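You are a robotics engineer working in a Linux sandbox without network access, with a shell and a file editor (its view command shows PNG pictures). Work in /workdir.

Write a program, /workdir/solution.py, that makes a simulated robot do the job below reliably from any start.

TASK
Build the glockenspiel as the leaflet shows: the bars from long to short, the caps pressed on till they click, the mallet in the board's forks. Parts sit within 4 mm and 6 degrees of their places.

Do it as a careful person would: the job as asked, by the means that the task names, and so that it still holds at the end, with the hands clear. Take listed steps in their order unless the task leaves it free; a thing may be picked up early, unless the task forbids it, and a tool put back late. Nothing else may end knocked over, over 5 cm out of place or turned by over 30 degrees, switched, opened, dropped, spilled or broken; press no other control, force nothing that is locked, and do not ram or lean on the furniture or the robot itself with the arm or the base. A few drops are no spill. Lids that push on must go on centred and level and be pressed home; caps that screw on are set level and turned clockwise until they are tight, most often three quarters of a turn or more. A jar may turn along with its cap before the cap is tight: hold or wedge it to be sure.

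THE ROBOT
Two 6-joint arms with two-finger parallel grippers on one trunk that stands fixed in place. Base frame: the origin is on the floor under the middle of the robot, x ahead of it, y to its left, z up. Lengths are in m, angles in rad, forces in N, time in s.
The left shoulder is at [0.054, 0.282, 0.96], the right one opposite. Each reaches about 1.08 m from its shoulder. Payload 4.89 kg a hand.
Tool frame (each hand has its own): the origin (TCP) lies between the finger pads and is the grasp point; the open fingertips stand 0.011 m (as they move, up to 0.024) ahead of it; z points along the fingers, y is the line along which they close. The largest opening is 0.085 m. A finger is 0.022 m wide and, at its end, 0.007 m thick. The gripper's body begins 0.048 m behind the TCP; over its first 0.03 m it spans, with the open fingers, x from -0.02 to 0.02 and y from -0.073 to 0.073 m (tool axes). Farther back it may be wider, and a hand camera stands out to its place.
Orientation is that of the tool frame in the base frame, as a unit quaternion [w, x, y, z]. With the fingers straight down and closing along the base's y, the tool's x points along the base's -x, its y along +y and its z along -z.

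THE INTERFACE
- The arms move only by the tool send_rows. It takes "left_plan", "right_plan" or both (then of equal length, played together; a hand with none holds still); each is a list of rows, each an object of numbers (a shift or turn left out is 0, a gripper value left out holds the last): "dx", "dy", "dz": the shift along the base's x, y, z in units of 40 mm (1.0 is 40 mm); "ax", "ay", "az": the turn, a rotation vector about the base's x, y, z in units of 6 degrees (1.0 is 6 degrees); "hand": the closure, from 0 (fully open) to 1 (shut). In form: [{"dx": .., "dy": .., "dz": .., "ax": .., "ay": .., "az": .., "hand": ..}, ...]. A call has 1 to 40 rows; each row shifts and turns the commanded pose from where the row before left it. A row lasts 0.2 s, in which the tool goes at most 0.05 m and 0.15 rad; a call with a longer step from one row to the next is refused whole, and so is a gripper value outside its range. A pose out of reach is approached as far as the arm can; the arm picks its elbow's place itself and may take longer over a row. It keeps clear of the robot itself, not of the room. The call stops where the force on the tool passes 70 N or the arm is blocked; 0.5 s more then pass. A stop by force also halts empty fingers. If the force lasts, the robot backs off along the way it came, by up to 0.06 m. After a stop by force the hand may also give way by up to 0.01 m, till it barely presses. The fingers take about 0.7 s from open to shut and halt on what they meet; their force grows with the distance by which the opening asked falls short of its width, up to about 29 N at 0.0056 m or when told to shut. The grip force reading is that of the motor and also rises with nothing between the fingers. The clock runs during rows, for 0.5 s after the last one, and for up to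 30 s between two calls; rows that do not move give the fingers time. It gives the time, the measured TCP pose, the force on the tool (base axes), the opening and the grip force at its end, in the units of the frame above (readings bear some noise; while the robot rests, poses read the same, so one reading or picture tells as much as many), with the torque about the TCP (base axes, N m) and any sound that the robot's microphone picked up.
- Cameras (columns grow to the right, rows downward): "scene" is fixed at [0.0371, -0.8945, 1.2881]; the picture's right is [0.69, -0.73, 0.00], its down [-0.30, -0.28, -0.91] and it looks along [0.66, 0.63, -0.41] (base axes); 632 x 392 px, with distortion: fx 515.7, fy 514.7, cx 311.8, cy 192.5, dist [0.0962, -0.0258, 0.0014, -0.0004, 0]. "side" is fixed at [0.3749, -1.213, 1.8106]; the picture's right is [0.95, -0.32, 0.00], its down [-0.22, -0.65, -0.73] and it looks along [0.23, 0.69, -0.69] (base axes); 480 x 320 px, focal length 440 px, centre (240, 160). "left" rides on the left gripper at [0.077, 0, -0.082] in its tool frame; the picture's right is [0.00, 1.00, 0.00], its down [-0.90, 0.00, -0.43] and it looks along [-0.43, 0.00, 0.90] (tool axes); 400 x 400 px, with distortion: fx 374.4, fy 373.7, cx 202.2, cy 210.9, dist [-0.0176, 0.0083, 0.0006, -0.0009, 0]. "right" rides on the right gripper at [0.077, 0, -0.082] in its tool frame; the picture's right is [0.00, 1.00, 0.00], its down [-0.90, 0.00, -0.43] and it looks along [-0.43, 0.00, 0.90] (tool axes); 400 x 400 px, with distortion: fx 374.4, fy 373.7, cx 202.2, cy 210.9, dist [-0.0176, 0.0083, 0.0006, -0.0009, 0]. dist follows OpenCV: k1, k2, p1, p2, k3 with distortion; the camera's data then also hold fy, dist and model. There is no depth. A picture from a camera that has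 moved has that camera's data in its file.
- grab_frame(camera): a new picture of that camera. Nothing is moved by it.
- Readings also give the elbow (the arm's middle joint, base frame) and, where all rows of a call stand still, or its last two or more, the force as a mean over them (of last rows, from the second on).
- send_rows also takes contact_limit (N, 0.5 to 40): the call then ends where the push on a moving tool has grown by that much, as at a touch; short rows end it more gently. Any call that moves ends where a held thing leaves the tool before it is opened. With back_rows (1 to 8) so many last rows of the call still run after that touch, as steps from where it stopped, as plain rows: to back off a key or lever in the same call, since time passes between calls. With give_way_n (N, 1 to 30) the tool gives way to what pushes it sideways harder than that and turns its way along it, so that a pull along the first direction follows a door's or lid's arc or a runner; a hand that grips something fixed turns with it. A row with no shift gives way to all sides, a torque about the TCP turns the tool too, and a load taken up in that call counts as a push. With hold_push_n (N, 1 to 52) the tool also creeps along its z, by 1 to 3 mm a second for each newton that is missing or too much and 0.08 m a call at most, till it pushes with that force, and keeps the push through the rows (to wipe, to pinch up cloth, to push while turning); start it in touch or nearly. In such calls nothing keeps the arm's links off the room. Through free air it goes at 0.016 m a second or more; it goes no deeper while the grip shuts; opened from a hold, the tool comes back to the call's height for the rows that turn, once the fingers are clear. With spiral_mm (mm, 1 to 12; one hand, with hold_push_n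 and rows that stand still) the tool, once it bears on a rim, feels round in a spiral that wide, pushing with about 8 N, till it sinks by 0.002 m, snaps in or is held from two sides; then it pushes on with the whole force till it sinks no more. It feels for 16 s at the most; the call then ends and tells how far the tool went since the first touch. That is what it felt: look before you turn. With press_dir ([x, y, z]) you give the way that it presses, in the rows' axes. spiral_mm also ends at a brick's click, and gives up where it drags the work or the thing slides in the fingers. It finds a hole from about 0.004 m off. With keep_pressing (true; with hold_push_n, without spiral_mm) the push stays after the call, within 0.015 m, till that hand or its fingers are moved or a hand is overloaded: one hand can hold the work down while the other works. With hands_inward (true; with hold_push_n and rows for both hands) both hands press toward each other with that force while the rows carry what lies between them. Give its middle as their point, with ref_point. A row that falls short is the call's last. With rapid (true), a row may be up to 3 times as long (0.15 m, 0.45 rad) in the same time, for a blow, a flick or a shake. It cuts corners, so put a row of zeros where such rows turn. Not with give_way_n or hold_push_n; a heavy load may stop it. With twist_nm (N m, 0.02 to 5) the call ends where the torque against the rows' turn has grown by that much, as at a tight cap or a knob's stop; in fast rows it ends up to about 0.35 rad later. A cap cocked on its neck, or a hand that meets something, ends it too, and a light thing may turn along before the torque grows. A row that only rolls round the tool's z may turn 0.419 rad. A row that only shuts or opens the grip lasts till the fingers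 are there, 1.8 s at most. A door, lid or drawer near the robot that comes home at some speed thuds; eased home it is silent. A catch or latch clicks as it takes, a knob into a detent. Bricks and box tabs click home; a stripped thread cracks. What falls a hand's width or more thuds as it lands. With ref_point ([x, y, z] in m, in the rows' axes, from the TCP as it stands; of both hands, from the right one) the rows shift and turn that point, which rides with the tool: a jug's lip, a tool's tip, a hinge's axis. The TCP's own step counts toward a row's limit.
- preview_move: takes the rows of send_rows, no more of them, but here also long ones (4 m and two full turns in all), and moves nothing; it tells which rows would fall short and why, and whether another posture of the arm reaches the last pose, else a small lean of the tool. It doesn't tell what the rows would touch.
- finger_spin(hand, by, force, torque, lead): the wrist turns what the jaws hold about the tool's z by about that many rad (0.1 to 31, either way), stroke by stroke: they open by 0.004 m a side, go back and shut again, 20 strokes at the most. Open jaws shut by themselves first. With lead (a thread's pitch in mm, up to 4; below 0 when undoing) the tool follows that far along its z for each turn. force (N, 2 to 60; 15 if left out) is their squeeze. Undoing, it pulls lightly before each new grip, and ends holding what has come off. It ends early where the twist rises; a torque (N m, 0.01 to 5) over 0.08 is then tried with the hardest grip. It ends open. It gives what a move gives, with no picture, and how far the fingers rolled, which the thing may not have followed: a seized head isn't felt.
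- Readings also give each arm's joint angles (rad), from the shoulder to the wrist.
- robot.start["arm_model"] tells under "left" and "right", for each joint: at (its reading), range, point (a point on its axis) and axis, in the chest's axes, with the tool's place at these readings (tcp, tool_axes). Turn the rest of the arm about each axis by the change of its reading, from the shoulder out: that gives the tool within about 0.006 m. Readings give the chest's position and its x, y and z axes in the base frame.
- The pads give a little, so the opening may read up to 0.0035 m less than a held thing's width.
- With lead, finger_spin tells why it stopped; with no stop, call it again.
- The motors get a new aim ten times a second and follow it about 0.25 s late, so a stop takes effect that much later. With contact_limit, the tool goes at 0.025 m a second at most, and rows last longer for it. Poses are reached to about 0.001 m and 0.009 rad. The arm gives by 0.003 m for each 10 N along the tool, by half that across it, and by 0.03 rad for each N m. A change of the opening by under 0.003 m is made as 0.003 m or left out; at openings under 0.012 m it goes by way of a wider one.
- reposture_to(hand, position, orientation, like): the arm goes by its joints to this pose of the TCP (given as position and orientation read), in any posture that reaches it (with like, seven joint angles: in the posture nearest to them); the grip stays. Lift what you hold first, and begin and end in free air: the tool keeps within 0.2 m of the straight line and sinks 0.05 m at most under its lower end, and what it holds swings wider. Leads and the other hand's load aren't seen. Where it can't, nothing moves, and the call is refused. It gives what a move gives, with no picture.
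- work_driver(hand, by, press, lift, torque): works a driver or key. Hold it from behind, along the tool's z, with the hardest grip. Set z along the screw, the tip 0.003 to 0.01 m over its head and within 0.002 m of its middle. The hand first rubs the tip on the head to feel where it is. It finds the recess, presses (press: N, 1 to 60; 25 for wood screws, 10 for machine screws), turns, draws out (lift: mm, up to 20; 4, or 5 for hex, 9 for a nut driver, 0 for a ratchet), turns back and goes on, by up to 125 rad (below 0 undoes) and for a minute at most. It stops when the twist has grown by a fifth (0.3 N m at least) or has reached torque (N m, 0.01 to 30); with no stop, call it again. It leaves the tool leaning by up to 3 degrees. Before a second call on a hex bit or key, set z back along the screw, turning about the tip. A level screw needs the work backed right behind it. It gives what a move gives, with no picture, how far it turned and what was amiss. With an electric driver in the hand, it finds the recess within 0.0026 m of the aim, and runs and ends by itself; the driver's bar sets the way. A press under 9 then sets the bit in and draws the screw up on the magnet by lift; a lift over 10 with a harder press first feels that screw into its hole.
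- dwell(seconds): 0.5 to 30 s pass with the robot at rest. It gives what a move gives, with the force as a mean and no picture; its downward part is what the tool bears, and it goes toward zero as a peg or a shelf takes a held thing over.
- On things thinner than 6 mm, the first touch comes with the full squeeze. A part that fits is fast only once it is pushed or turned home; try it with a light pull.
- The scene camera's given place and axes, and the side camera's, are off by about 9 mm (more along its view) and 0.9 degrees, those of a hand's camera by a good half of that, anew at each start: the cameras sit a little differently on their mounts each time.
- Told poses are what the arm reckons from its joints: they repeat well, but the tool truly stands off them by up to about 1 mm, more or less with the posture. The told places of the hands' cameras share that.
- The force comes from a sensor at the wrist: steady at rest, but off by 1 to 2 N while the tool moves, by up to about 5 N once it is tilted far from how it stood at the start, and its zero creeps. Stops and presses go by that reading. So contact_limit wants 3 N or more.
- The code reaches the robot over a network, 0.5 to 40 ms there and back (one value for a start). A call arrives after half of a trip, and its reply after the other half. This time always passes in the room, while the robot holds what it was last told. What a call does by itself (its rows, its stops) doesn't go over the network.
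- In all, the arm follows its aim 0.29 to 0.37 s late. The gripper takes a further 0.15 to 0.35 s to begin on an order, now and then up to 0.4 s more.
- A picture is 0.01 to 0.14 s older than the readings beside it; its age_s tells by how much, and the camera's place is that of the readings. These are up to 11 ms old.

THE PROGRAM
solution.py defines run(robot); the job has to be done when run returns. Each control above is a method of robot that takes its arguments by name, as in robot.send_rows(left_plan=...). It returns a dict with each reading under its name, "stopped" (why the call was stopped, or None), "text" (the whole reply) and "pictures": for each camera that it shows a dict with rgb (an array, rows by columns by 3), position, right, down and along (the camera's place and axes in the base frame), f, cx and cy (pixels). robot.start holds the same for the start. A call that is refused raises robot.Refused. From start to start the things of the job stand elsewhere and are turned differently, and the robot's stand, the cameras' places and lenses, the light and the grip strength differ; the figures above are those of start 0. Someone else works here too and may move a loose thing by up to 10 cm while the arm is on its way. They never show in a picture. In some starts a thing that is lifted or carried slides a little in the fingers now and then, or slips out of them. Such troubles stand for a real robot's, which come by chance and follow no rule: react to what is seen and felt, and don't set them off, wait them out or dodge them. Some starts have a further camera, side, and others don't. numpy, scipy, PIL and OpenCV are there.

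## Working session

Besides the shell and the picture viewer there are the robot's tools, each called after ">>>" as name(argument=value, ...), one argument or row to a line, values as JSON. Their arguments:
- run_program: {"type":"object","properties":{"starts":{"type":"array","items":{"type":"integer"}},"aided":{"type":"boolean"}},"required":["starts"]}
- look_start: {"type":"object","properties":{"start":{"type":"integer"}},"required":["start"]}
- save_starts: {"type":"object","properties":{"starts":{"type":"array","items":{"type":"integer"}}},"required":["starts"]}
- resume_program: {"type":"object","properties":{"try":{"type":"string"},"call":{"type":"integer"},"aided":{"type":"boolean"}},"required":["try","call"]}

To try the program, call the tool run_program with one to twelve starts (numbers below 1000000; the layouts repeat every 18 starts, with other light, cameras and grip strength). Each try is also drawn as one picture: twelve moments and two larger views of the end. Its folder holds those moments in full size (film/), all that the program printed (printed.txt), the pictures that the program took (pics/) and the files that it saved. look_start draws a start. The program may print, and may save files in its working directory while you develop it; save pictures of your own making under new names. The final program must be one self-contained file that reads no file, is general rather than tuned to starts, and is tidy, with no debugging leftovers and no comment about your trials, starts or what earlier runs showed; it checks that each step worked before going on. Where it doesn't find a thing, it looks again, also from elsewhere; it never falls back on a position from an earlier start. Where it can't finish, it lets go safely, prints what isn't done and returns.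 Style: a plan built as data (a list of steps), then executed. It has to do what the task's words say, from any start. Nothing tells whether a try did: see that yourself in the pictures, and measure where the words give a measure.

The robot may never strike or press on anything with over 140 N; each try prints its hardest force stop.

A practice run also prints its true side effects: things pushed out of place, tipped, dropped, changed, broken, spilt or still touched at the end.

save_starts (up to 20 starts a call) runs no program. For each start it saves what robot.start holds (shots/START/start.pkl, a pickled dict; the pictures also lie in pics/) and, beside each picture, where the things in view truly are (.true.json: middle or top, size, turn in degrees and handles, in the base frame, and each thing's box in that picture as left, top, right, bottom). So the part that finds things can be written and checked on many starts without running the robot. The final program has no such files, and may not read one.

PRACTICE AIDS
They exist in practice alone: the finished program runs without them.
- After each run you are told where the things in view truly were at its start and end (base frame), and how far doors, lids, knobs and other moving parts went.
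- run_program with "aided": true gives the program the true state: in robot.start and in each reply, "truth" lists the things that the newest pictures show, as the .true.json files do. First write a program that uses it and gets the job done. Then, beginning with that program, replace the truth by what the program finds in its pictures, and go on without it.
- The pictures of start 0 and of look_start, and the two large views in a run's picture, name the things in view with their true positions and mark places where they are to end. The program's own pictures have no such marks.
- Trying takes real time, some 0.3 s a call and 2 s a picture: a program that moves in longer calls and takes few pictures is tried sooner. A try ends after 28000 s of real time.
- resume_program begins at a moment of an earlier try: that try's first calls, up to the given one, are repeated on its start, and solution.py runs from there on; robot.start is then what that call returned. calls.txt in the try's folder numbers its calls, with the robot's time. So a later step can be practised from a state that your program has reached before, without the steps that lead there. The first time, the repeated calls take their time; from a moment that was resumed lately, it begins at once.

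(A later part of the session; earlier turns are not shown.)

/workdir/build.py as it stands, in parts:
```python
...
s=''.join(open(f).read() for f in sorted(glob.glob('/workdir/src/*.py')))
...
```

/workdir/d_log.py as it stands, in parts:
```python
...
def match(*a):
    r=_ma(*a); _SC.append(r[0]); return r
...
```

```bash
cd /workdir && cat src/e_arms.py src/f_grasps.py src/f_turning.py; cat build.py d_log.py d_push.py retrack.py dev.py mkresume.py edit.py
```

```text
# ---------------------------------------------------------------- the arms

ROW_SHIFT, ROW_TURN, CALL_ROWS = 40 * MM, 6 * DEG, 40
FLANGE, WRIST_SIDE, WRIST_AHEAD = 0.242, 0.134, 0.1
LEAST_STRETCH, MOST_STRETCH, MOST_ROLL = 0.18, 0.808, 160 * DEG
USUAL_TABLE = 0.72  # only where the search begins: each arm measures the table's height for itself


class Trouble(Exception):
    """Something went wrong that another try may mend."""


def between(start, end, share):
    """The pose this share of the way from one pose to another."""
    matrix = pose(turn=share * turn_of(end @ inverse(start))) @ start
    matrix[:3, 3] = start[:3, 3] + share * (end - start)[:3, 3]
    return matrix


def rows_between(start, end, pace):
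    """Rows that lead straight from one pose to another; at pace 1 they are as long as is still smooth."""
    shift, turn = (end - start)[:3, 3] / ROW_SHIFT, turn_of(end @ inverse(start)) / ROW_TURN
    count = int(max(np.linalg.norm(shift), np.linalg.norm(turn) / 1.25) / pace) + 1
    return [dict(zip(("dx", "dy", "dz", "ax", "ay", "az"), (np.r_[shift, turn] / count).tolist()))] * count


class Arm:
    """One arm with its gripper and camera."""

    def __init__(self, robot, side):
        self.robot, self.side, self.reading = robot, side, robot.start
        self.sign = 1 if side == "left" else -1
        self.base = np.add(robot.start["chest position"], robot.start["arm_model"][side]["point"][0])
        self.camera, self.table = Camera(), USUAL_TABLE
        self.snapped = self.bumped = False
        self.mount = inverse(self.tool) @ told_pose(robot.start["pictures"][side])

    def read(self, name):
        return self.reading[f"{self.side}_{name}"]

    @property
    def tool(self):
        return pose(self.read("position"), Rotation.from_quat(np.roll(self.read("orientation"), -1)).as_rotvec())

    @property
    def opening(self):
        return self.read("width")

    def posture(self, tool):
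        """How far the arm is stretched, and its wrist rolled, with the tool at this pose."""
        wrist = tool[:3, 3] - FLANGE * tool[:3, 2] - self.base
        swing = np.arctan2(wrist[1], wrist[0]) + self.sign * np.arcsin(min(1, WRIST_SIDE / np.hypot(*wrist[:2])))
        link = unit(np.cross(tool[:3, 2], heading(swing + np.pi / 2)))
        forearm_end = wrist - WRIST_AHEAD * link
        return np.hypot(forearm_end @ heading(swing), forearm_end[2]), np.arctan2(link @ tool[:3, 1], -link @ tool[:3, 0])

    def reaches(self, tool):
        stretch, roll = self.posture(tool)
        return LEAST_STRETCH < stretch < MOST_STRETCH and abs(roll) < MOST_ROLL

    def bearing(self, place):
        return np.arctan2(*(place - self.base)[1::-1])

    def send(self, rows, **options):
        """Play the rows; tells why they were stopped, if they were."""
        for first in range(0, len(rows), CALL_ROWS):
            plan = {f"{self.side}_plan": rows[first:first + CALL_ROWS]}
            self.reading = self.robot.send_rows(**plan, **options)
            self.snapped |= any(sound in str(self.reading.get("heard")) for sound in ("snap", "click"))
            if self.reading["stopped"]:
                self.bumped |= "passed its limit" in self.reading["stopped"]
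                return self.reading["stopped"]
        return None

    def move(self, *poses, pace=1.0, opening=None, **options):
        """Go straight from pose to pose, setting the opening on the way if one is given; after a bump, by feel."""
        if self.bumped:
            options.setdefault("contact_limit", 15.0)
        rows = [row for leg in zip((self.tool, *poses), poses) for row in rows_between(*leg, pace)]
        if opening is not None:
            rows[0] = {**rows[0], "hand": 1 - opening / FULL_OPENING}
        return self.send(rows, **options)

    def grip(self, opening):
        self.send([{"hand": 1 - opening / FULL_OPENING}])

    def look(self):
        picture = self.robot.grab_frame(camera=self.side)["pictures"][self.side]
        return View(picture, self.camera).behind([(self.tool, box) for box in finger_boxes(self.opening)])

    def settle(self, target, points):
        """Go to the target, and anew from above till these points of the tool's frame are right over their places."""
        self.move(target, pace=0.4)
        for _ in range(5):
            if apart(apply(self.tool, points), apply(target, points)).max() < 0.45 * MM:
                return
            aim = between(self.tool, target, 0.7)
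            self.move(raised(aim, 8 * MM) @ pose(turn=np.array([0.7, 0.7, 1.2]) * DEG), aim, pace=0.12)

    def parking(self, swing):
        """A pose close to the arm's base and high up, in this direction or farther out."""
        swing = self.sign * max(self.sign * swing, 5 * DEG)
        return shifted(stance(swing), self.base + 0.38 * heading(swing) + 0.17 * UP)

    def viewpoint(self, target, distance, yaw, lean, cant=0.0):
        """The tool pose at which the camera has the target in the clear middle of its picture."""
        tool = stance(yaw, lean, cant)
        return shifted(tool, target - apply(tool @ self.mount, (0, -0.08 * distance, distance)))


# ---------------------------------------------------------------- choosing a grasp

LEANS = np.arange(-15, 46, 5) * DEG
CANTS = np.array([0, -6, 6, -12, 12, -17, 17, -22, 22]) * DEG
SPARES = mm(16, 9)
RELEASE_SPARE = 7 * MM
# A bar is let go this far over its seat, since the fingers are as thick as the gap to the next bar.
DROPS = {"rail": 0.0, "bar": 7.5 * MM, "cap": 0.0, "mallet": 0.5 * MM}


@dataclass
class Grasp:
    """`held` is the part's pose in the tool frame; the turns say which of its like sides is taken and seated.

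    With a `path` of tool poses, the part isn't seated but laid down along it.
    """
    part: Part
    arm: Arm
    held: np.ndarray
    width: float
    opening: float
    pick_turn: float = 0.0
    seat_turn: float = 0.0
    nudge: float = 0.0
    path: list = None

    @property
    def load(self):
        return self.part.room(self.held)

    @property
    def pose(self):
        """The held part's pose in the base frame."""
        return self.arm.tool @ self.held


def grip_pose(hold, lean, cant, offset, facing, floor):
    """The tool's pose in a part's frame, with the covered piece of the pads centred on it and the tips over the floor."""
    tool = stance(facing, lean, cant)
    pad = apply(tool, [(x, 0, tip_reach(hold.width) - back) for x in np.linspace(-PAD_HALF, PAD_HALF, 12)
                       for back in np.linspace(0, PAD_LENGTH, 39)])
    lowest = min(apply(tool, corners(box))[:, 2].min() for box in finger_boxes(hold.width + SPARES[-1]))
    height = max(hold.low - hold.width / 4 * abs(np.sin(cant)) - pad[:, 2].min(), floor + 1.2 * MM - lowest)
    covered = pad[pad[:, 2] + height < max(hold.high, pad[:, 2].min() + height + MM)].mean(0)
    return shifted(tool, (offset - covered[0], -covered[1], height))


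def over(tool, height, load=()):
    """The tool pose, raised as far as needed to have the hand and its load at this height or above."""
    lowest = min(apply(frame, corners(box))[:, 2].min() for frame, box in carried(tool, hand_room(0) + list(load)))
    return raised(tool, max(0, height - lowest))


def crowding(tool, opening, room):
    """A cost for how near the hand comes to things; infinite if it would touch one."""
    gap = gaps(carried(tool, hand_room(opening)), room).min(0)
    return np.inf if gap.min() < 0.3 * MM else 12 * np.sum(ramp(-gap, -6 * MM, 0) ** 2)


def pinches(tool, width, room):
    """Tells whether the fingers, shutting to this width, would take hold of something in the room."""
    jaws = np.array([(-PAD_HALF, PAD_HALF), (-width / 2 - 4 * MM, width / 2 + 4 * MM), (0, tip_reach(width))])
    return gaps([(tool, jaws)], room).min() < 0


def strain(arm, tool):
    """A cost for how awkward a pose is for the arm; infinite if it is out of reach."""
    above = raised(tool, 30 * MM)
    if not arm.reaches(above):
        return np.inf
    stretch, roll = arm.posture(above)
    near_limit = max(ramp(stretch, 0.77, MOST_STRETCH), ramp(-stretch, -0.23, -LEAST_STRETCH))
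    return 60 * near_limit ** 2 + 10 * stretch + 4 * roll ** 2


def best_turn(arm, frame, turns, grip, openings, room):
    """Cost, turn and opening with which the arm gets best at a part that lies at this pose."""
    tools = [turned(frame, turn) @ grip for turn in turns]
    options = [(strain(arm, tool) + 5 * rank, turn, opening, tool)
               for turn, tool in zip(turns, tools) for rank, opening in enumerate(openings)]
    best = np.inf, None, None
    for cost, turn, opening, tool in sorted(options, key=lambda option: option[0]):
        if cost < best[0]:
            best = min(best, (cost + crowding(tool, opening, room), turn, opening), key=lambda option: option[0])
    return best


def ways_to_hold(part):
    """Each way to hold the part, the plainest first: its cost, whether it is shallow, and lean, cant, offset, facing."""
    hold, thin = part.hold, part.kind in ("bar", "mallet")
    cants, depths = (CANTS, (False, True)) if thin else (CANTS[:1], (False,))
    facings = {np.pi: 0, 0.0: 20} if part.kind == "mallet" else {0.0: 0}  # the camera is best on the ball's side
    liked_lean, offset_cost = (15, 0.7) if part.kind == "bar" else (5, 0.2)
    ways = []
    for shallow, lean, cant, offset, facing in product(depths, LEANS, cants, hold.offsets, facings):
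        slant = abs(lean / DEG - liked_lean)
        cost = 0.5 * slant + 0.03 * slant ** 2 + 3 * abs(cant) / DEG + offset_cost * abs(offset - hold.offsets[0]) / MM
        ways.append((cost + facings[facing] + 50 * shallow, shallow, (lean, cant, offset, facing)))
    return sorted(ways)


def plan_grasp(part, goal, arms, room):
    """The easiest grasp by which one arm can take the part and bring it to the goal; None if there is none."""
    hold = part.hold
    best_cost, best = np.inf, None
    for (cost, shallow, way), arm in product(ways_to_hold(part), arms):
        if cost >= best_cost:
            break
        grip = grip_pose(hold, *way, floor=part.boxes[0][2, 0] if shallow else arm.table - part.pose[2, 3])
        if min(gaps([(grip, box) for box in BODY_BOXES], part.room(np.eye(4))).flat) < 2 * MM:
            continue
        seat_cost, seat_turn, _ = best_turn(arm, raised(goal, DROPS[part.kind]), hold.turns, grip,
                                            [hold.width + RELEASE_SPARE], room)
        if cost + seat_cost < best_cost:
            turns = [turn for turn in hold.turns if not pinches(turned(part.pose, turn) @ grip, hold.width, room)]
            pick_cost, pick_turn, opening = best_turn(arm, part.pose, turns, grip, hold.width + SPARES, room)
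            if cost + seat_cost + pick_cost < best_cost:
                best_cost = cost + seat_cost + pick_cost
                best = Grasp(part, arm, inverse(grip), hold.width, opening, pick_turn, seat_turn)
    return best


def plan_press(top, arms, room):
    """An arm, and the pose in which its shut fingertips bear on this point: if need be, with their rim."""
    leans = sorted(LEANS, key=lambda lean: (lean < 0, abs(lean)))
    for aside, yaw, lean, arm in product(mm(0, -6, 6, -10, 10), np.array([0, 30, -30, 60, -60, 90, -90]) * DEG, leans, arms):
        tool = stance(arm.bearing(top) + yaw, lean)
        tool = shifted(tool, top - apply(tool, (0.8 * PAD_HALF * np.sign(lean), aside, tip_reach(0))))
        if strain(arm, tool) < 25 + 4 * yaw ** 2 and crowding(raised(tool, 3 * MM), 0, room) < np.inf:
            return arm, tool
    raise Trouble("no hand gets at the cap's top")


# ---------------------------------------------------------------- turning a part that lies wrong
# It is taken at one lean of the tool and laid down at another; the difference turns it. Each pair of leans
# has its cost. Like leans only move it, to where the arm gets at it better.

CAP_LEANS = [(-55, 35, 0), (35, -55, 5), (-45, 35, 10), (-40, 35, 20), (30, -45, 25),
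             (0, 0, 200), (15, 15, 200), (30, 15, 200), (30, 30, 200)]
RAIL_LEANS = [(8, -65, 0), (0, -68, 15), (0, 0, 200)]
BAR_LEANS = [(25, -75, 5), (35, -65, 0), (-35, 65, 10), (-45, 55, 10)]
# The piece of the table that has to be free for it, ahead and to the sides of the tool.
CLEARINGS = {"cap": mm((-20, 20), (-20, 20), (0, 20)), "rail": mm((-15, 15), (-152, 152), (0, 30)),
             "bar": mm((-110, 100), (-20, 20), (0, 30))}


@dataclass
class Turning:
    """Its cost, the width between the pads, the tool's pose at the part, and its path in a clearing's frame."""
    cost: float
    width: float
    pick: np.ndarray
    path: list


def with_point_at(tool, point, place):
    """The tool, shifted to have a point of its own frame at this place."""
    return shifted(tool, place - apply(tool, point))


def touching_down(tool, load, x=0.0):
    """The tool, shifted to have the lowest edge of a box that it holds on the ground, at this x."""
    frame, box = load
    points = apply(tool @ frame, corners(box))
    return shifted(tool, (x, 0, -MM) - points[points[:, 2].argsort()[:2]].mean(0))


def cap_turnings(cap):
    """A cap is turned by about a quarter turn toward upright."""
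    middle, top = apply(cap.pose, CAP_MIDDLE), cap.pose[:3, 2]
    along = np.arctan2(top[1], top[0])
    for first, second, cost in CAP_LEANS:
        lean, aside = first * DEG, first / 55 * 5 * MM
        depth = (5.3 * MM - (PAD_HALF - abs(aside)) * abs(np.sin(lean))) / np.cos(lean)
        point = (aside, 0, tip_reach(cap.hold.width) - depth)
        drop = over(with_point_at(stance(0, second * DEG), point, CAP_MIDDLE), 1.5 * MM)
        for turn in np.arange(12) * 30 * DEG if top[2] < -0.9 or first == second else HALF_TURNS:
            pick = with_point_at(stance(along + turn, lean), point, middle)
            if (drop @ inverse(pick) @ cap.pose)[2, 2] > top[2] - 0.3:
                yield Turning(cost + 100 * abs(np.sin(2 * turn)) * np.hypot(*top[:2]), cap.hold.width, pick, [drop])


def rail_turnings(rail):
    """A rail on its side is taken by two of its pins, and turned so far that it settles upright."""
    ground = rail.pose @ inverse(ON_ITS_SIDE)
    pins = Hold((PIN_XS[1] - PIN_XS[0] + 4) * MM, 0, 16 * MM)
    for (first, second, cost), pair, side in product(RAIL_LEANS, (0, -1, 1, -2, 2), (1, -1)):
        grip = grip_pose(pins, first * DEG, 0, 0, side * np.pi / 2, 0)
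        front = apply(grip, [(x, 0, tip_reach(pins.width)) for x in (-PAD_HALF, PAD_HALF)])[:, 1].max()
        pick = ground @ shifted(grip, (pair * BAR_PITCH * MM, -1.3 * MM - front, 0))
        drop = touching_down(stance(0, second * DEG), rail.room(inverse(pick) @ rail.pose)[0])
        if side == 1 or first == second:
            yield Turning(cost + 15 * abs(pair), pins.width, pick, [over(drop, 1.5 * MM)])


def bar_turnings(bar):
    """A bar is taken by one end and set on the other, leaning over; it then swivels between the pads till it lies."""
    half = bar.boxes[0][0, 1]
    for (first, second, cost), turn in product(BAR_LEANS, HALF_TURNS):
< truncated lines 312-329 >
...); None if there is none."""
    turnings = {"cap": cap_turnings, "rail": rail_turnings, "bar": bar_turnings}[part.kind](part)
    best_cost, best = np.inf, None
    for turning, arm, spare in product(sorted(turnings, key=lambda turning: turning.cost), arms, SPARES):
        opening, held = turning.width + spare, inverse(turning.pick) @ part.pose
        cost = turning.cost + strain(arm, turning.pick) + (SPARES[0] - spare) / MM
        if cost >= best_cost or (cost := cost + crowding(turning.pick, opening, room)) >= best_cost:
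            continue
        top = (turning.path[-1] @ held)[:3, 2]
        for more, frame in clearings:
            path = [frame @ tool for tool in turning.path]
            total = cost + more + 40 * (np.hypot(*top[:2]) + frame[:3, :3] @ top @ heading(arm.bearing(frame[:3, 3])))
            if total < best_cost and (total := total + max(strain(arm, path[end]) for end in (0, -1))) < best_cost:
                total += max(crowding(tool, turning.width + RELEASE_SPARE, room) for tool in path)
                if total < best_cost:
                    best_cost, best = total, Grasp(part, arm, held, turning.width, opening, path=path)
    return best


def way_out(middle, room):
    """The level shift that takes a hemmed-in cap farthest from what stands round it."""
    def freedom(shift):
        way = [(level(middle + share * shift), mm((-5, 5), (-5, 5), (0, 5))) for share in (0.15, 0.3, 0.6, 1)]
        return np.clip(gaps(way, around).min(1), -20 * MM, 15 * MM) @ (4, 3, 2, 1)

    around = [(frame, box) for frame, box in room if apply(frame, corners(box))[:, 2].max() > middle[2] - 4 * MM]
    return max((32 * MM * heading(yaw) for yaw in np.arange(24) * 15 * DEG), key=freedom)
import glob,sys
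s=''.join(open(f).read() for f in sorted(glob.glob('/workdir/src/*.py')))
for f in sys.argv[1:]: s+='\n\n'+open(f).read()
open('/workdir/solution.py','w').write(s)
# ---- dev recorder
import zlib as _zl, pickle as _pk, time as _tm, traceback as _tb, sys as _sys
_LOG=open('log.txt','w'); _REC=[]; _N=[0]; _VIEWS=[]; _WATCH=set(); _SEEN={}
def _l(*a): print(*a,file=_LOG,flush=True)
def _f(T): return '(%.1f %.1f %.1f|y%.1f t%.1f)'%(*(T[:3,3]*1000),np.degrees(yaw_of(T)),np.degrees(tilt_of(T)))
def _d(d): return '(%.2f %.2f %.2f|%.2f %.2f %.2f)'%(*(d[:3]*1000),*np.degrees(d[3:]))
def _who():
    f=_sys._getframe(2)
    while f.f_code.co_name in('send','move','grip'): f=f.f_back
    return f.f_code.co_name
class _Rec:
    def __init__(s,r): s._r=r; s.start=r.start; s.Refused=r.Refused
    def __getattr__(s,n):
        def call(**k):
            r=getattr(s._r,n)(**k); _N[0]+=1
            for c,p in (r.get('pictures') or {}).items(): p['call']=_N[0]
            q=dict(r); q['pictures']={c:{a:b for a,b in p.items() if a!='rgb'} for c,p in (r.get('pictures') or {}).items()}
            _REC.append((n,k,q))
            for t in (r.get('truth') or []):
                if any(w in t['name'].replace('felted ','') for w in _WATCH) and _SEEN.get(t['name'])!=(t['centre'],t['tilt']) and (t['name']!='pin cap' or t['tilt']>5):
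                    _SEEN[t['name']]=(t['centre'],t['tilt']); _l('   truth #%d'%_N[0],t['name'],t['centre'],'yaw',t['yaw'],'tilt',t['tilt'])
            if n!='grab_frame' and n!='preview_move':
                h='left' if 'left_plan' in k or k.get('hand')=='left' else 'right'; rows=k.get(h+'_plan',[])
                o={a:b for a,b in k.items() if 'plan' not in a}
                ex={a:b for a,b in r.items() if not a.startswith(("left_","right_","chest")) and "joints allow" not in a and "stopped" not in a and a not in('text','pictures','stopped','time_s','truth')}
                _l('   #%d %s %s n%d'%(_N[0],_who(),h[0],len(rows)),o or '','t%.0f'%r['time_s'],np.round(np.array(r[h+'_position'])*1000,1),'F',r[h+'_contact_force'],'w%.1f'%(r[h+'_width']*1000),(r['stopped'] or '').split('): ')[-1][:30],str(ex or '')[:200],('TEXT '+r['text'][:60]+' .. '+r['text'][-150:]).replace(chr(10),'|') if 'hold_push_n' in k and 'VERB' in globals() else '')
            return r
        return call
def _ser(o): return [(type(x).__name__,{k:(_ser(v) if k=='outline' else _pack(v) if k=='hiders' else v) for k,v in x.__dict__.items()}) for x in o]
def _pack(h): return (np.float32([a for a,b in h]),np.float32([b for a,b in h]))
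_solve=solve
def solve(fits,*a,**k):
    _solve(fits,*a,**k); fr=_sys._getframe(1)
    while fr.f_code.co_name in('measure','measure_loose','fit_among_others','<listcomp>','<genexpr>'): fr=fr.f_back
    who=fr.f_code.co_name; p=fr.f_locals.get('part') or fr.f_locals.get('cap'); f=fits[0]; name=getattr(p,'name','')
    if who not in('candidates','examine') or f.support>0.55: _VIEWS.append(dict(who=who,n=_N[0],name=name,outline=_ser(f.outline),guess=f.guess,pose=f.pose,slack=f.slack,sup=f.support,count=f.count,kids=[(_ser(g.outline),g.pose) for g in fits[1:]],views=[(v.picture.get('call'),v.camera.offset,v.camera.gains,_zl.compress(np.packbits(v.free>0.5).tobytes())) for v in f.views]))
    calls=[v.picture.get('call') for v in f.views]
    if who=='track':
        _l('  track',len(fits),calls,_f(f.pose),'d',_d(f.off),'sup %.2f'%(sum(g.found for g in fits)/max(1,sum(g.visible for g in fits))))
        for q,g in fr.f_locals['fits'].items():
            if q in fr.f_locals['doubted']: _l('  seated',q.name,calls,_d(g.off),'sup %.2f n%d'%(g.support,g.count))
    elif who not in('candidates','examine') or f.support>0.55: _l('  fit',who,name,calls,_f(f.pose),'d',_d(f.off),'sup %.2f n%d'%(f.support,f.count))
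    if len(a)>1: _l('  camera',_d(difference(np.eye(4),a[1].offset)),a[1].gains)
    return fits
_pg=plan_grasp
def plan_grasp(part,*a,**k):
    t=_tm.process_time(); g=_pg(part,*a,**k)
    if g is None: _l('plan',part.name,'NONE',_f(part.pose))
    else:
        T=inverse(g.held); _l('plan',part.name,_f(part.pose),g.arm.side,'lean %.0f cant %.0f'%(np.degrees(np.arcsin(-T[2,0])),np.degrees(np.arcsin(T[2,1]))),'x %.0f open %.0f turns %.0f %.0f'%(T[0,3]*1000,g.opening*1000,np.degrees(g.pick_turn),np.degrees(g.seat_turn)),'%.1fs'%(_tm.process_time()-t))
    return g
_ti=Trouble.__init__
def _tinit(s,*a): _l('TROUBLE #%d'%_N[0],*a); _ti(s,*a)
Trouble.__init__=_tinit
_STATES={}; _co=carry_out
def carry_out(step,builder):
    b=builder.bench
    _STATES[step.words]=dict(n=_N[0],parts=[(p.pose,p.fitted,False,p.rack_pose,p.handled) for p in [b.board]+b.parts],arms=[(a.camera.offset,a.camera.gains,a.table,a.base,a.mount) for a in b.arms],leaflet=b.leaflet,stands=list(b.stands),busy=b.arms.index(b.busy) if b.busy else None)
    _l('STEP',step.words,'after #%d'%_N[0]); return _co(step,builder)
_run=run
def run(robot):
    t=_tm.time()
    w=_Rec(robot)
    try: _run(w)
    except BaseException: _l(_tb.format_exc()); print(_tb.format_exc()[-400:])
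    finally:
        st=dict(w.start)
        _pk.dump((st,_REC),open('rec.pkl','wb')); _pk.dump(_VIEWS,open('fits.pkl','wb')); _pk.dump(_STATES,open('states.pkl','wb')); _l('real %.0f cpu %.0f'%(_tm.time()-t,_tm.process_time()))

_pt=plan_turning
def plan_turning(part,*a,**k):
    t=_tm.process_time(); g=_pt(part,*a,**k)
    if g is None: _l('turning NONE',part.name,_f(part.pose),len(a[0]),'%.1fs'%(_tm.process_time()-t)); return None
    T=part.pose@inverse(g.held)
    _l('turning',part.name,_f(part.pose),np.round(part.pose[:3,2],2),g.arm.side,'pick',_f(T),'drop',_f(g.path[0]),_f(g.path[-1]),'->',_f(g.path[0]@g.held),'%.1fs'%(_tm.process_time()-t)); return g
_sl=shows_letter
def shows_letter(*a):
    r=_sl(*a); _l('letter #%d'%_N[0],r); return r
_he=hole_end
def hole_end(p,v):
    q=_he(p,v); _l('hole_end',_f(q),np.round(q[:3,2],2)); return q

_ex=Bench.examine; _ma=match; _SC=[]
def match(*a):
    r=_ma(*a); _SC.append(r[0]); return r
def _examine(b,cap):
    _SC.clear(); p=cap.pose; r=_ex(b,cap); _l('examined #%d'%_N[0],_f(p),'%.2f'%max(_SC+[0]),r); return r
Bench.examine=_examine
_wo=way_out
def way_out(m,r):
    s=_wo(m,r); _l('way_out',np.round(m*1000),np.round(s*1000)); return s
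def _push(s):
    b=s.bench; arm=b.arms[1]; B=b.board.pose
    end=1 if apply(B,mm(155,0,0))[1]<B[1,3] else -1
    p=apply(B,mm(end*172,-60*end,3)); d=-end*B[:3,0]
    tool=stance(arm.bearing(p),0); tool=shifted(tool,p-apply(tool,(0,0,tip_reach(0))))
    b.travel(arm,raised(tool,0.01),opening=0.0); arm.move(tool,contact_limit=5); arm.move(shifted(tool,0.06*d),pace=0.15); arm.move(raised(arm.tool,0.06))
_mp4=make_plan
def make_plan(bench,builder): return [Step('push',_push,(builder,))]+_mp4(bench,builder)
from dev import *
class FR:
    def __init__(s,st): s.start=st
def bench_at(R,n):
    """bench in the state of the step in which call n lies"""
    S=pickle.load(open(R.dir+'/states.pkl','rb')); st=max((s for s in S.values() if s['n']<n),key=lambda s:s['n'])
    b=Bench(FR(R.start))
    for p,(po,fi,cl,ra,*_) in zip([b.board]+b.parts,st['parts']): p.pose,p.fitted,p.clicked,p.rack_pose=po,fi,cl,ra
    for a,(off,g,t,base,m) in zip(b.arms,st['arms']): a.camera.offset,a.camera.gains,a.table=off,g,t
    b.leaflet=st['leaflet']; b.stands=st['stands']; return b
def prepared(R,d):
    b=bench_at(R,d['n']); f=R.mk(d,False); side=[k for k in R.rec[d['n']-1][2]['pictures']]
    b.busy=b.arms[0 if side==['left'] else 1]
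    b.board.pose=d['guess']
    for p,(o,po) in zip(b.parts,d['kids']): p.pose,p.fitted=po,True
    return b,f.views
import zlib,glob,pickle,json,os,sys
import numpy as np,cv2
exec(compile(''.join(open(f).read() for f in sorted(glob.glob('/workdir/src/*.py'))),'joined','exec'))
MOUNT=np.eye(4); MOUNT[:3,:3]=Rotation.from_matrix(np.array([[0,1,0],[-0.903,0,-0.43],[-0.43,0,0.903]]).T).as_matrix(); MOUNT[:3,3]=[0.077,0,-0.082]
def mkview(d,cam,w=0.085): return View(d,cam).behind([(told_pose(d)@inverse(MOUNT),b) for b in finger_boxes(w)])
def draw(view,items,sc=3,mask=False,reach=2,crop=None):
    im=cv2.resize(np.ascontiguousarray(view.picture['rgb']),None,fx=sc,fy=sc,interpolation=cv2.INTER_CUBIC)
    f=lambda p:tuple(int(round(x)) for x in np.clip((p+0.5)*sc-0.5,-5000,5000))
    fr=view.free
    if mask:
        cs,_=cv2.findContours(cv2.resize((fr<0.5).astype(np.uint8),None,fx=sc,fy=sc,interpolation=cv2.INTER_NEAREST),cv2.RETR_LIST,cv2.CHAIN_APPROX_SIMPLE); cv2.drawContours(im,cs,-1,(0,255,255),1)
    for ol,fp in items:
        eye=apply(inverse(fp),view.eye)
        for s in ol:
            for P,T,N,c in s.edges(eye):
                for a,b in zip(view.project(apply(fp,P-T*0.0005)),view.project(apply(fp,P+T*0.0005))): cv2.line(im,f(a),f(b),(0,255,0),1)
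        if reach:
            for p in sight(view,ol,fp,reach).pixels: cv2.circle(im,f(p),1,(255,0,255),-1)
    if crop is not None:
        x0,y0,x1,y1=[int(c*sc) for c in crop]; im=im[y0:y1,x0:x1]
    return im
def save(ims,cols,out='/workdir/v/a.png'):
    h=max(i.shape[0] for i in ims);w=max(i.shape[1] for i in ims)
    W=np.zeros((h*((len(ims)+cols-1)//cols),w*cols,3),np.uint8)
    for k,i in enumerate(ims): W[(k//cols)*h:(k//cols)*h+i.shape[0],(k%cols)*w:(k%cols)*w+i.shape[1]]=i
    cv2.imwrite(out,W[...,::-1])
def fmt(T): return '(%.1f %.1f %.1f | yaw %.2f tilt %.2f)'%(*(T[:3,3]*1000),np.degrees(yaw_of(T)),np.degrees(tilt_of(T)))
def fd(d): return '(%.2f %.2f %.2f | %.2f %.2f %.2f)'%(*(d[:3]*1000),*np.degrees(d[3:]))

def deser(o): return [globals()[n](**{k:(deser(v) if k=='outline' else list(zip(*v)) if k=='hiders' else v) for k,v in d.items()}) for n,d in o]
class Run:
    def __init__(s,name):
        s.dir=sorted(glob.glob('/workdir/runs/%s*'%name))[0]; s.start,s.rec=pickle.load(open(s.dir+'/rec.pkl','rb'))
        s.fits=pickle.load(open(s.dir+'/fits.pkl','rb')) if os.path.exists(s.dir+'/fits.pkl') else []
        ps=sorted([f for f in glob.glob(s.dir+'/pics/*.png') if not os.path.basename(f).startswith('000_')],key=lambda f:int(os.path.basename(f).split('_')[0]))
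        gs=[i+1 for i,c in enumerate(s.rec) if c[2]['pictures']]; s.png=dict(zip(gs,ps[-len(gs):]))
    def reply(s,n):
        r=dict(s.rec[n-1][2]); r['pictures']={c:dict(p,rgb=cv2.imread(s.png[n])[...,::-1].copy()) for c,p in r['pictures'].items()}; return r
    def pic(s,n): return list(s.reply(n)['pictures'].values())[0]
    def fit(s,n,who=None,k=-1):
        d=[f for f in s.fits if f['n']==n and (who is None or f['who']==who)][k]; return s.mk(d)
    def mk(s,d,ol=True):
        vs=[]
        for c,off,g,fr in d['views']:
            v=View(s.pic(c),Camera(off,g)); v.free=np.unpackbits(np.frombuffer(zlib.decompress(fr),np.uint8))[:v.free.size].reshape(v.free.shape).astype(np.float32); vs.append(v)
        f=Fit(deser(d['outline']) if ol else None,d['guess'],d['slack'],vs,None,d['pose'],d['count'],d['count'],d['count']/max(d['sup'],1e-3))
        f.kids=[(deser(o),p) for o,p in d.get('kids',[])]; return f
class Fake:
    Refused=KeyError
    def __init__(s,run): s.run=run; s.n=0; s.start=run.start
    def __getattr__(s,name):
        def call(**k):
            s.n+=1
            if s.n>len(s.run.rec) or s.run.rec[s.n-1][0]!=name: raise StopIteration('replay diverged at %d'%s.n)
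            return s.run.reply(s.n)
        return call
@dataclass
class Disc:
    centre: tuple
    radius: float
    cue: str = "dark"
    def edges(self, eye): yield arc(np.array(self.centre), self.radius, self.cue)
import sys,pickle,glob,os
d=glob.glob('/workdir/runs/%s*'%sys.argv[1])[0]; S=pickle.load(open(d+'/states.pkl','rb'))[sys.argv[2].split('>')[0]]; st,rec=pickle.load(open(d+'/rec.pkl','rb'))
A=pickle.load(open(d+'/states.pkl','rb'))
st=dict(st); st['pictures']={c:{k:v for k,v in p.items() if k!='rgb'} for c,p in st['pictures'].items()}
last=[r for n,k,r in rec[:S['n']] if n!='grab_frame'][-1]
open('/workdir/d_resume.py','w').write("""
_S,_ST,_LAST=_pk.loads(%r)
_mp=make_plan; _bi=Bench.__init__
def _binit(b,robot):
    now=robot.start; robot.start=_ST; _bi(b,robot)
    for p,v in zip([b.board]+b.parts,_S['parts']): p.pose,p.fitted,p.clicked,p.rack_pose,p.handled=(*v,False)[:5]
    for a,v in zip(b.arms,_S['arms']): a.camera.offset,a.camera.gains,a.table,a.base,a.mount=v; a.reading=now if 'left_position' in now else _LAST
    b.leaflet=_S['leaflet']; b.stands=_S.get('stands',[c.pose[:3,3] for c in b.loose_caps if c.pose is not None]); b.busy=None if _S['busy'] is None else b.arms[_S['busy']]
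Bench.__init__=_binit
def make_plan(*a):
    P=_mp(*a); W=[s.words for s in P]; k=W.index(%r); return P[k:k+%d]
"""%(pickle.dumps((S,st,last)),sys.argv[2].split('>')[-1],int(sys.argv[3]) if len(sys.argv)>3 else 99))
os.system('cd /workdir && python3 build.py d_log.py d_resume.py '+' '.join(sys.argv[4:])); print(os.path.basename(d),'call',S['n']+len(open(d+'/calls.txt').read().strip().split(chr(10)))-len(rec))
def _p(f): return '/workdir/src/'+f+('' if f.endswith('.py') else '.py')
def sub(f,a,b,n=1):
    s=open(_p(f)).read(); assert a in s,(f,a); open(_p(f),'w').write(s.replace(a,b,n))
def cut(f,a,b,new):
    s=open(_p(f)).read(); i=s.index(a); j=s.index(b,i) if b else len(s); open(_p(f),'w').write(s[:i]+new+s[j:])
```

```bash
cd /workdir && python3 build.py && ls runs | tail -60 | tr '\n' ' '; echo; python3 - <<'E'
import glob,re,numpy as np,collections
S=collections.defaultdict(list)
for f in sorted(glob.glob('runs/02[2-9]*/log.txt')+glob.glob('runs/03[0-3]*/log.txt')):
    for l in open(f):
        m=re.match(r'  track (\d+) \[(.*?)\].*sup ([\d.]+)',l)
        if m: S[f.split('/')[1]].append((float(m[3]),int(m[1]),m[2]))
allv=np.array([s[0] for k,v in S.items() if not k.startswith('033') for s in v]); print(len(allv),np.percentile(allv,[0,0.1,0.5,1,2,5,10,50]))
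for k,v in S.items():
    lo=[s for s in v if s[0]<0.8]
    if lo: print(k,len(v),lo[:12])
E
```

```text
013_start18 014_start18 015_start18 016_start1 016_start2 016_start3 016_start4 017_start4 018_start12 018_start14 018_start17 018_start3 018_start5 018_start9 019_start17 020_start27 020_start30 020_start53 020_start6 020_start7 020_start8 021_start8 022_start8 023_start8 024_start10 024_start11 024_start13 024_start15 024_start16 024_start24 024_start25 024_start36 025_start0 025_start1 025_start2 025_start3 025_start4 025_start5 026_start100 026_start101 026_start102 026_start103 026_start104 026_start105 026_start106 026_start107 026_start108 026_start109 026_start110 026_start111 027_start103 028_start101 029_start102 030_start102 031_start102 032_start111 032_start112 032_start113 032_start114 033_start101 
1733 [0.6     0.63464 0.72    0.75    0.78    0.84    0.87    0.93   ]
022_start8 18 [(0.75, 12, '52'), (0.66, 12, '52, 59'), (0.77, 13, '63')]
023_start8 22 [(0.77, 18, '194'), (0.77, 19, '203')]
024_start11 62 [(0.74, 11, '260'), (0.77, 11, '260, 262'), (0.77, 11, '260, 265'), (0.77, 12, '283'), (0.76, 12, '283, 286'), (0.78, 13, '290')]
024_start15 81 [(0.79, 1, '36, 34, 38, 44'), (0.77, 1, '78, 93'), (0.77, 18, '514')]
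024_start24 63 [(0.74, 15, '362, 366'), (0.69, 16, '388, 390')]
024_start25 88 [(0.79, 12, '495'), (0.72, 12, '495, 497'), (0.78, 13, '501')]
025_start0 31 [(0.76, 3, '232'), (0.6, 3, '311')]
026_start102 67 [(0.71, 3, '130'), (0.72, 3, '130, 133'), (0.72, 3, '130, 137'), (0.74, 5, '170'), (0.77, 5, '170, 174'), (0.78, 6, '189, 191')]
026_start104 63 [(0.75, 5, '143'), (0.79, 5, '143, 149'), (0.74, 6, '164, 167')]
026_start105 76 [(0.74, 6, '174, 180'), (0.76, 6, '174, 185'), (0.77, 6, '174, 189')]
026_start106 60 [(0.73, 11, '253'), (0.77, 11, '253, 258')]
026_start107 63 [(0.77, 10, '235, 241'), (0.78, 10, '235, 248'), (0.79, 11, '262'), (0.79, 11, '262, 267')]
032_start112 78 [(0.67, 6, '177'), (0.62, 6, '177, 180'), (0.67, 6, '177, 182'), (0.64, 6, '177, 189')]
033_start101 26 [(0.17, 3, '14'), (0.66, 3, '22, 20, 30'), (0.67, 3, '53'), (0.64, 3, '53, 60'), (0.64, 3, '53, 63'), (0.65, 3, '53, 67'), (0.68, 3, '72'), (0.65, 3, '72, 75'), (0.69, 3, '80'), (0.64, 3, '80, 86'), (0.69, 3, '91'), (0.65, 3, '91, 93')]
```

```bash
cd /workdir && grep -E "STEP|track|TROUBLE|seated" runs/033*/log.txt | cut -c1-170 | head -50
```

```text
STEP push after #0
STEP fit the red bar after #4
  track 3 [14] (816.3 15.7 719.8|y-87.0 t0.1) d (0.38 4.28 0.53|0.04 0.05 -0.73) sup 0.17
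TROUBLE #14 the board isn't where it was
  track 3 [22, 20, 30] (817.0 28.2 719.3|y-90.7 t0.1) d (-12.09 5.78 -0.40|-0.13 0.00 -4.42) sup 0.66
  track 3 [53] (818.9 30.6 718.6|y-90.8 t0.1) d (-2.35 1.93 -0.76|-0.03 -0.06 -0.11) sup 0.67
  track 3 [53, 60] (818.7 30.3 718.8|y-90.8 t0.1) d (0.32 -0.26 -0.50|-0.08 -0.01 -0.01) sup 0.64
  track 3 [53, 63] (818.7 30.8 718.7|y-90.9 t0.1) d (-0.50 0.04 -0.58|-0.05 -0.04 -0.07) sup 0.64
  track 3 [53, 67] (818.6 30.9 718.8|y-90.9 t0.1) d (-0.17 -0.08 -0.48|-0.06 -0.03 0.01) sup 0.65
  track 3 [72] (818.5 31.1 718.7|y-90.8 t0.1) d (-0.12 -0.19 -0.59|-0.06 -0.03 0.09) sup 0.68
  track 3 [72, 75] (818.0 31.4 719.1|y-91.0 t0.1) d (-0.35 -0.46 -0.17|-0.08 -0.00 -0.17) sup 0.65
  track 3 [80] (818.4 31.0 718.7|y-90.8 t0.1) d (0.41 0.40 -0.60|-0.05 -0.03 0.17) sup 0.69
  track 3 [80, 86] (817.9 31.3 719.3|y-90.9 t0.1) d (-0.27 -0.50 -0.03|-0.06 0.00 -0.10) sup 0.64
  track 3 [91] (818.4 31.2 718.7|y-90.8 t0.1) d (0.08 0.55 -0.63|-0.04 -0.03 0.13) sup 0.69
  track 3 [91, 93] (818.1 31.4 719.0|y-90.9 t0.1) d (-0.25 -0.39 -0.28|-0.07 -0.01 -0.17) sup 0.65
  track 4 [98] (818.7 30.7 718.7|y-90.8 t0.0) d (0.70 0.69 -0.62|-0.03 -0.03 0.08) sup 0.78
  seated red bar [98] (-1.06 0.63 2.65|-1.21 0.34 0.87) sup 0.98 n186
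STEP fit the orange bar after #98
  track 4 [107] (818.5 32.5 718.5|y-90.8 t0.1) d (-1.73 -0.22 -0.77|-0.09 0.01 0.08) sup 0.74
  track 4 [107, 110] (818.0 35.9 719.1|y-91.2 t0.1) d (-3.47 -0.60 -0.19|-0.11 -0.05 -0.44) sup 0.70
  track 4 [107, 112] (817.6 36.3 719.5|y-91.3 t0.1) d (-0.32 -0.38 0.17|-0.13 -0.01 -0.08) sup 0.66
  track 4 [117] (818.6 35.4 718.5|y-90.7 t0.1) d (0.84 1.02 -0.79|-0.07 0.00 0.56) sup 0.67
  track 4 [117, 120] (818.0 35.2 719.3|y-90.7 t0.2) d (0.21 -0.64 0.01|-0.16 0.05 -0.02) sup 0.65
  track 4 [117, 123] (818.0 35.8 719.2|y-90.8 t0.1) d (-0.60 0.01 -0.11|-0.14 0.02 -0.09) sup 0.67
  track 4 [117, 129] (818.2 36.7 719.1|y-90.8 t0.1) d (-0.89 0.18 -0.26|-0.13 0.02 0.07) sup 0.66
  track 4 [137] (818.5 36.0 718.7|y-90.7 t0.1) d (0.68 0.37 -0.63|-0.05 0.00 0.06) sup 0.66
  track 4 [137, 141] (818.3 37.1 719.0|y-90.9 t0.1) d (-1.09 -0.23 -0.30|-0.09 -0.02 -0.14) sup 0.64
  track 4 [137, 143] (818.2 37.6 719.2|y-90.8 t0.1) d (-0.48 -0.13 -0.11|-0.11 0.04 0.08) sup 0.63
TROUBLE #144 the orange bar isn't in the hand
  track 4 [153, 151, 161] (816.8 31.8 719.5|y-90.7 t0.1) d (5.81 -1.36 -0.20|-0.10 0.01 0.07) sup 0.70
TROUBLE #233 the right arm didn't get through (it fell short)
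  track 4 [238, 236, 246] (817.0 31.3 719.1|y-90.7 t0.0) d (0.50 0.24 -0.52|-0.05 0.00 -0.02) sup 0.71
TROUBLE #327 the orange bar is nowhere to be seen
  track 4 [332, 330, 340] (816.9 31.7 719.5|y-90.7 t0.1) d (-0.43 -0.08 -0.16|-0.11 -0.00 -0.01) sup 0.71
TROUBLE #421 the orange bar is nowhere to be seen
STEP clear the hands after #421
```

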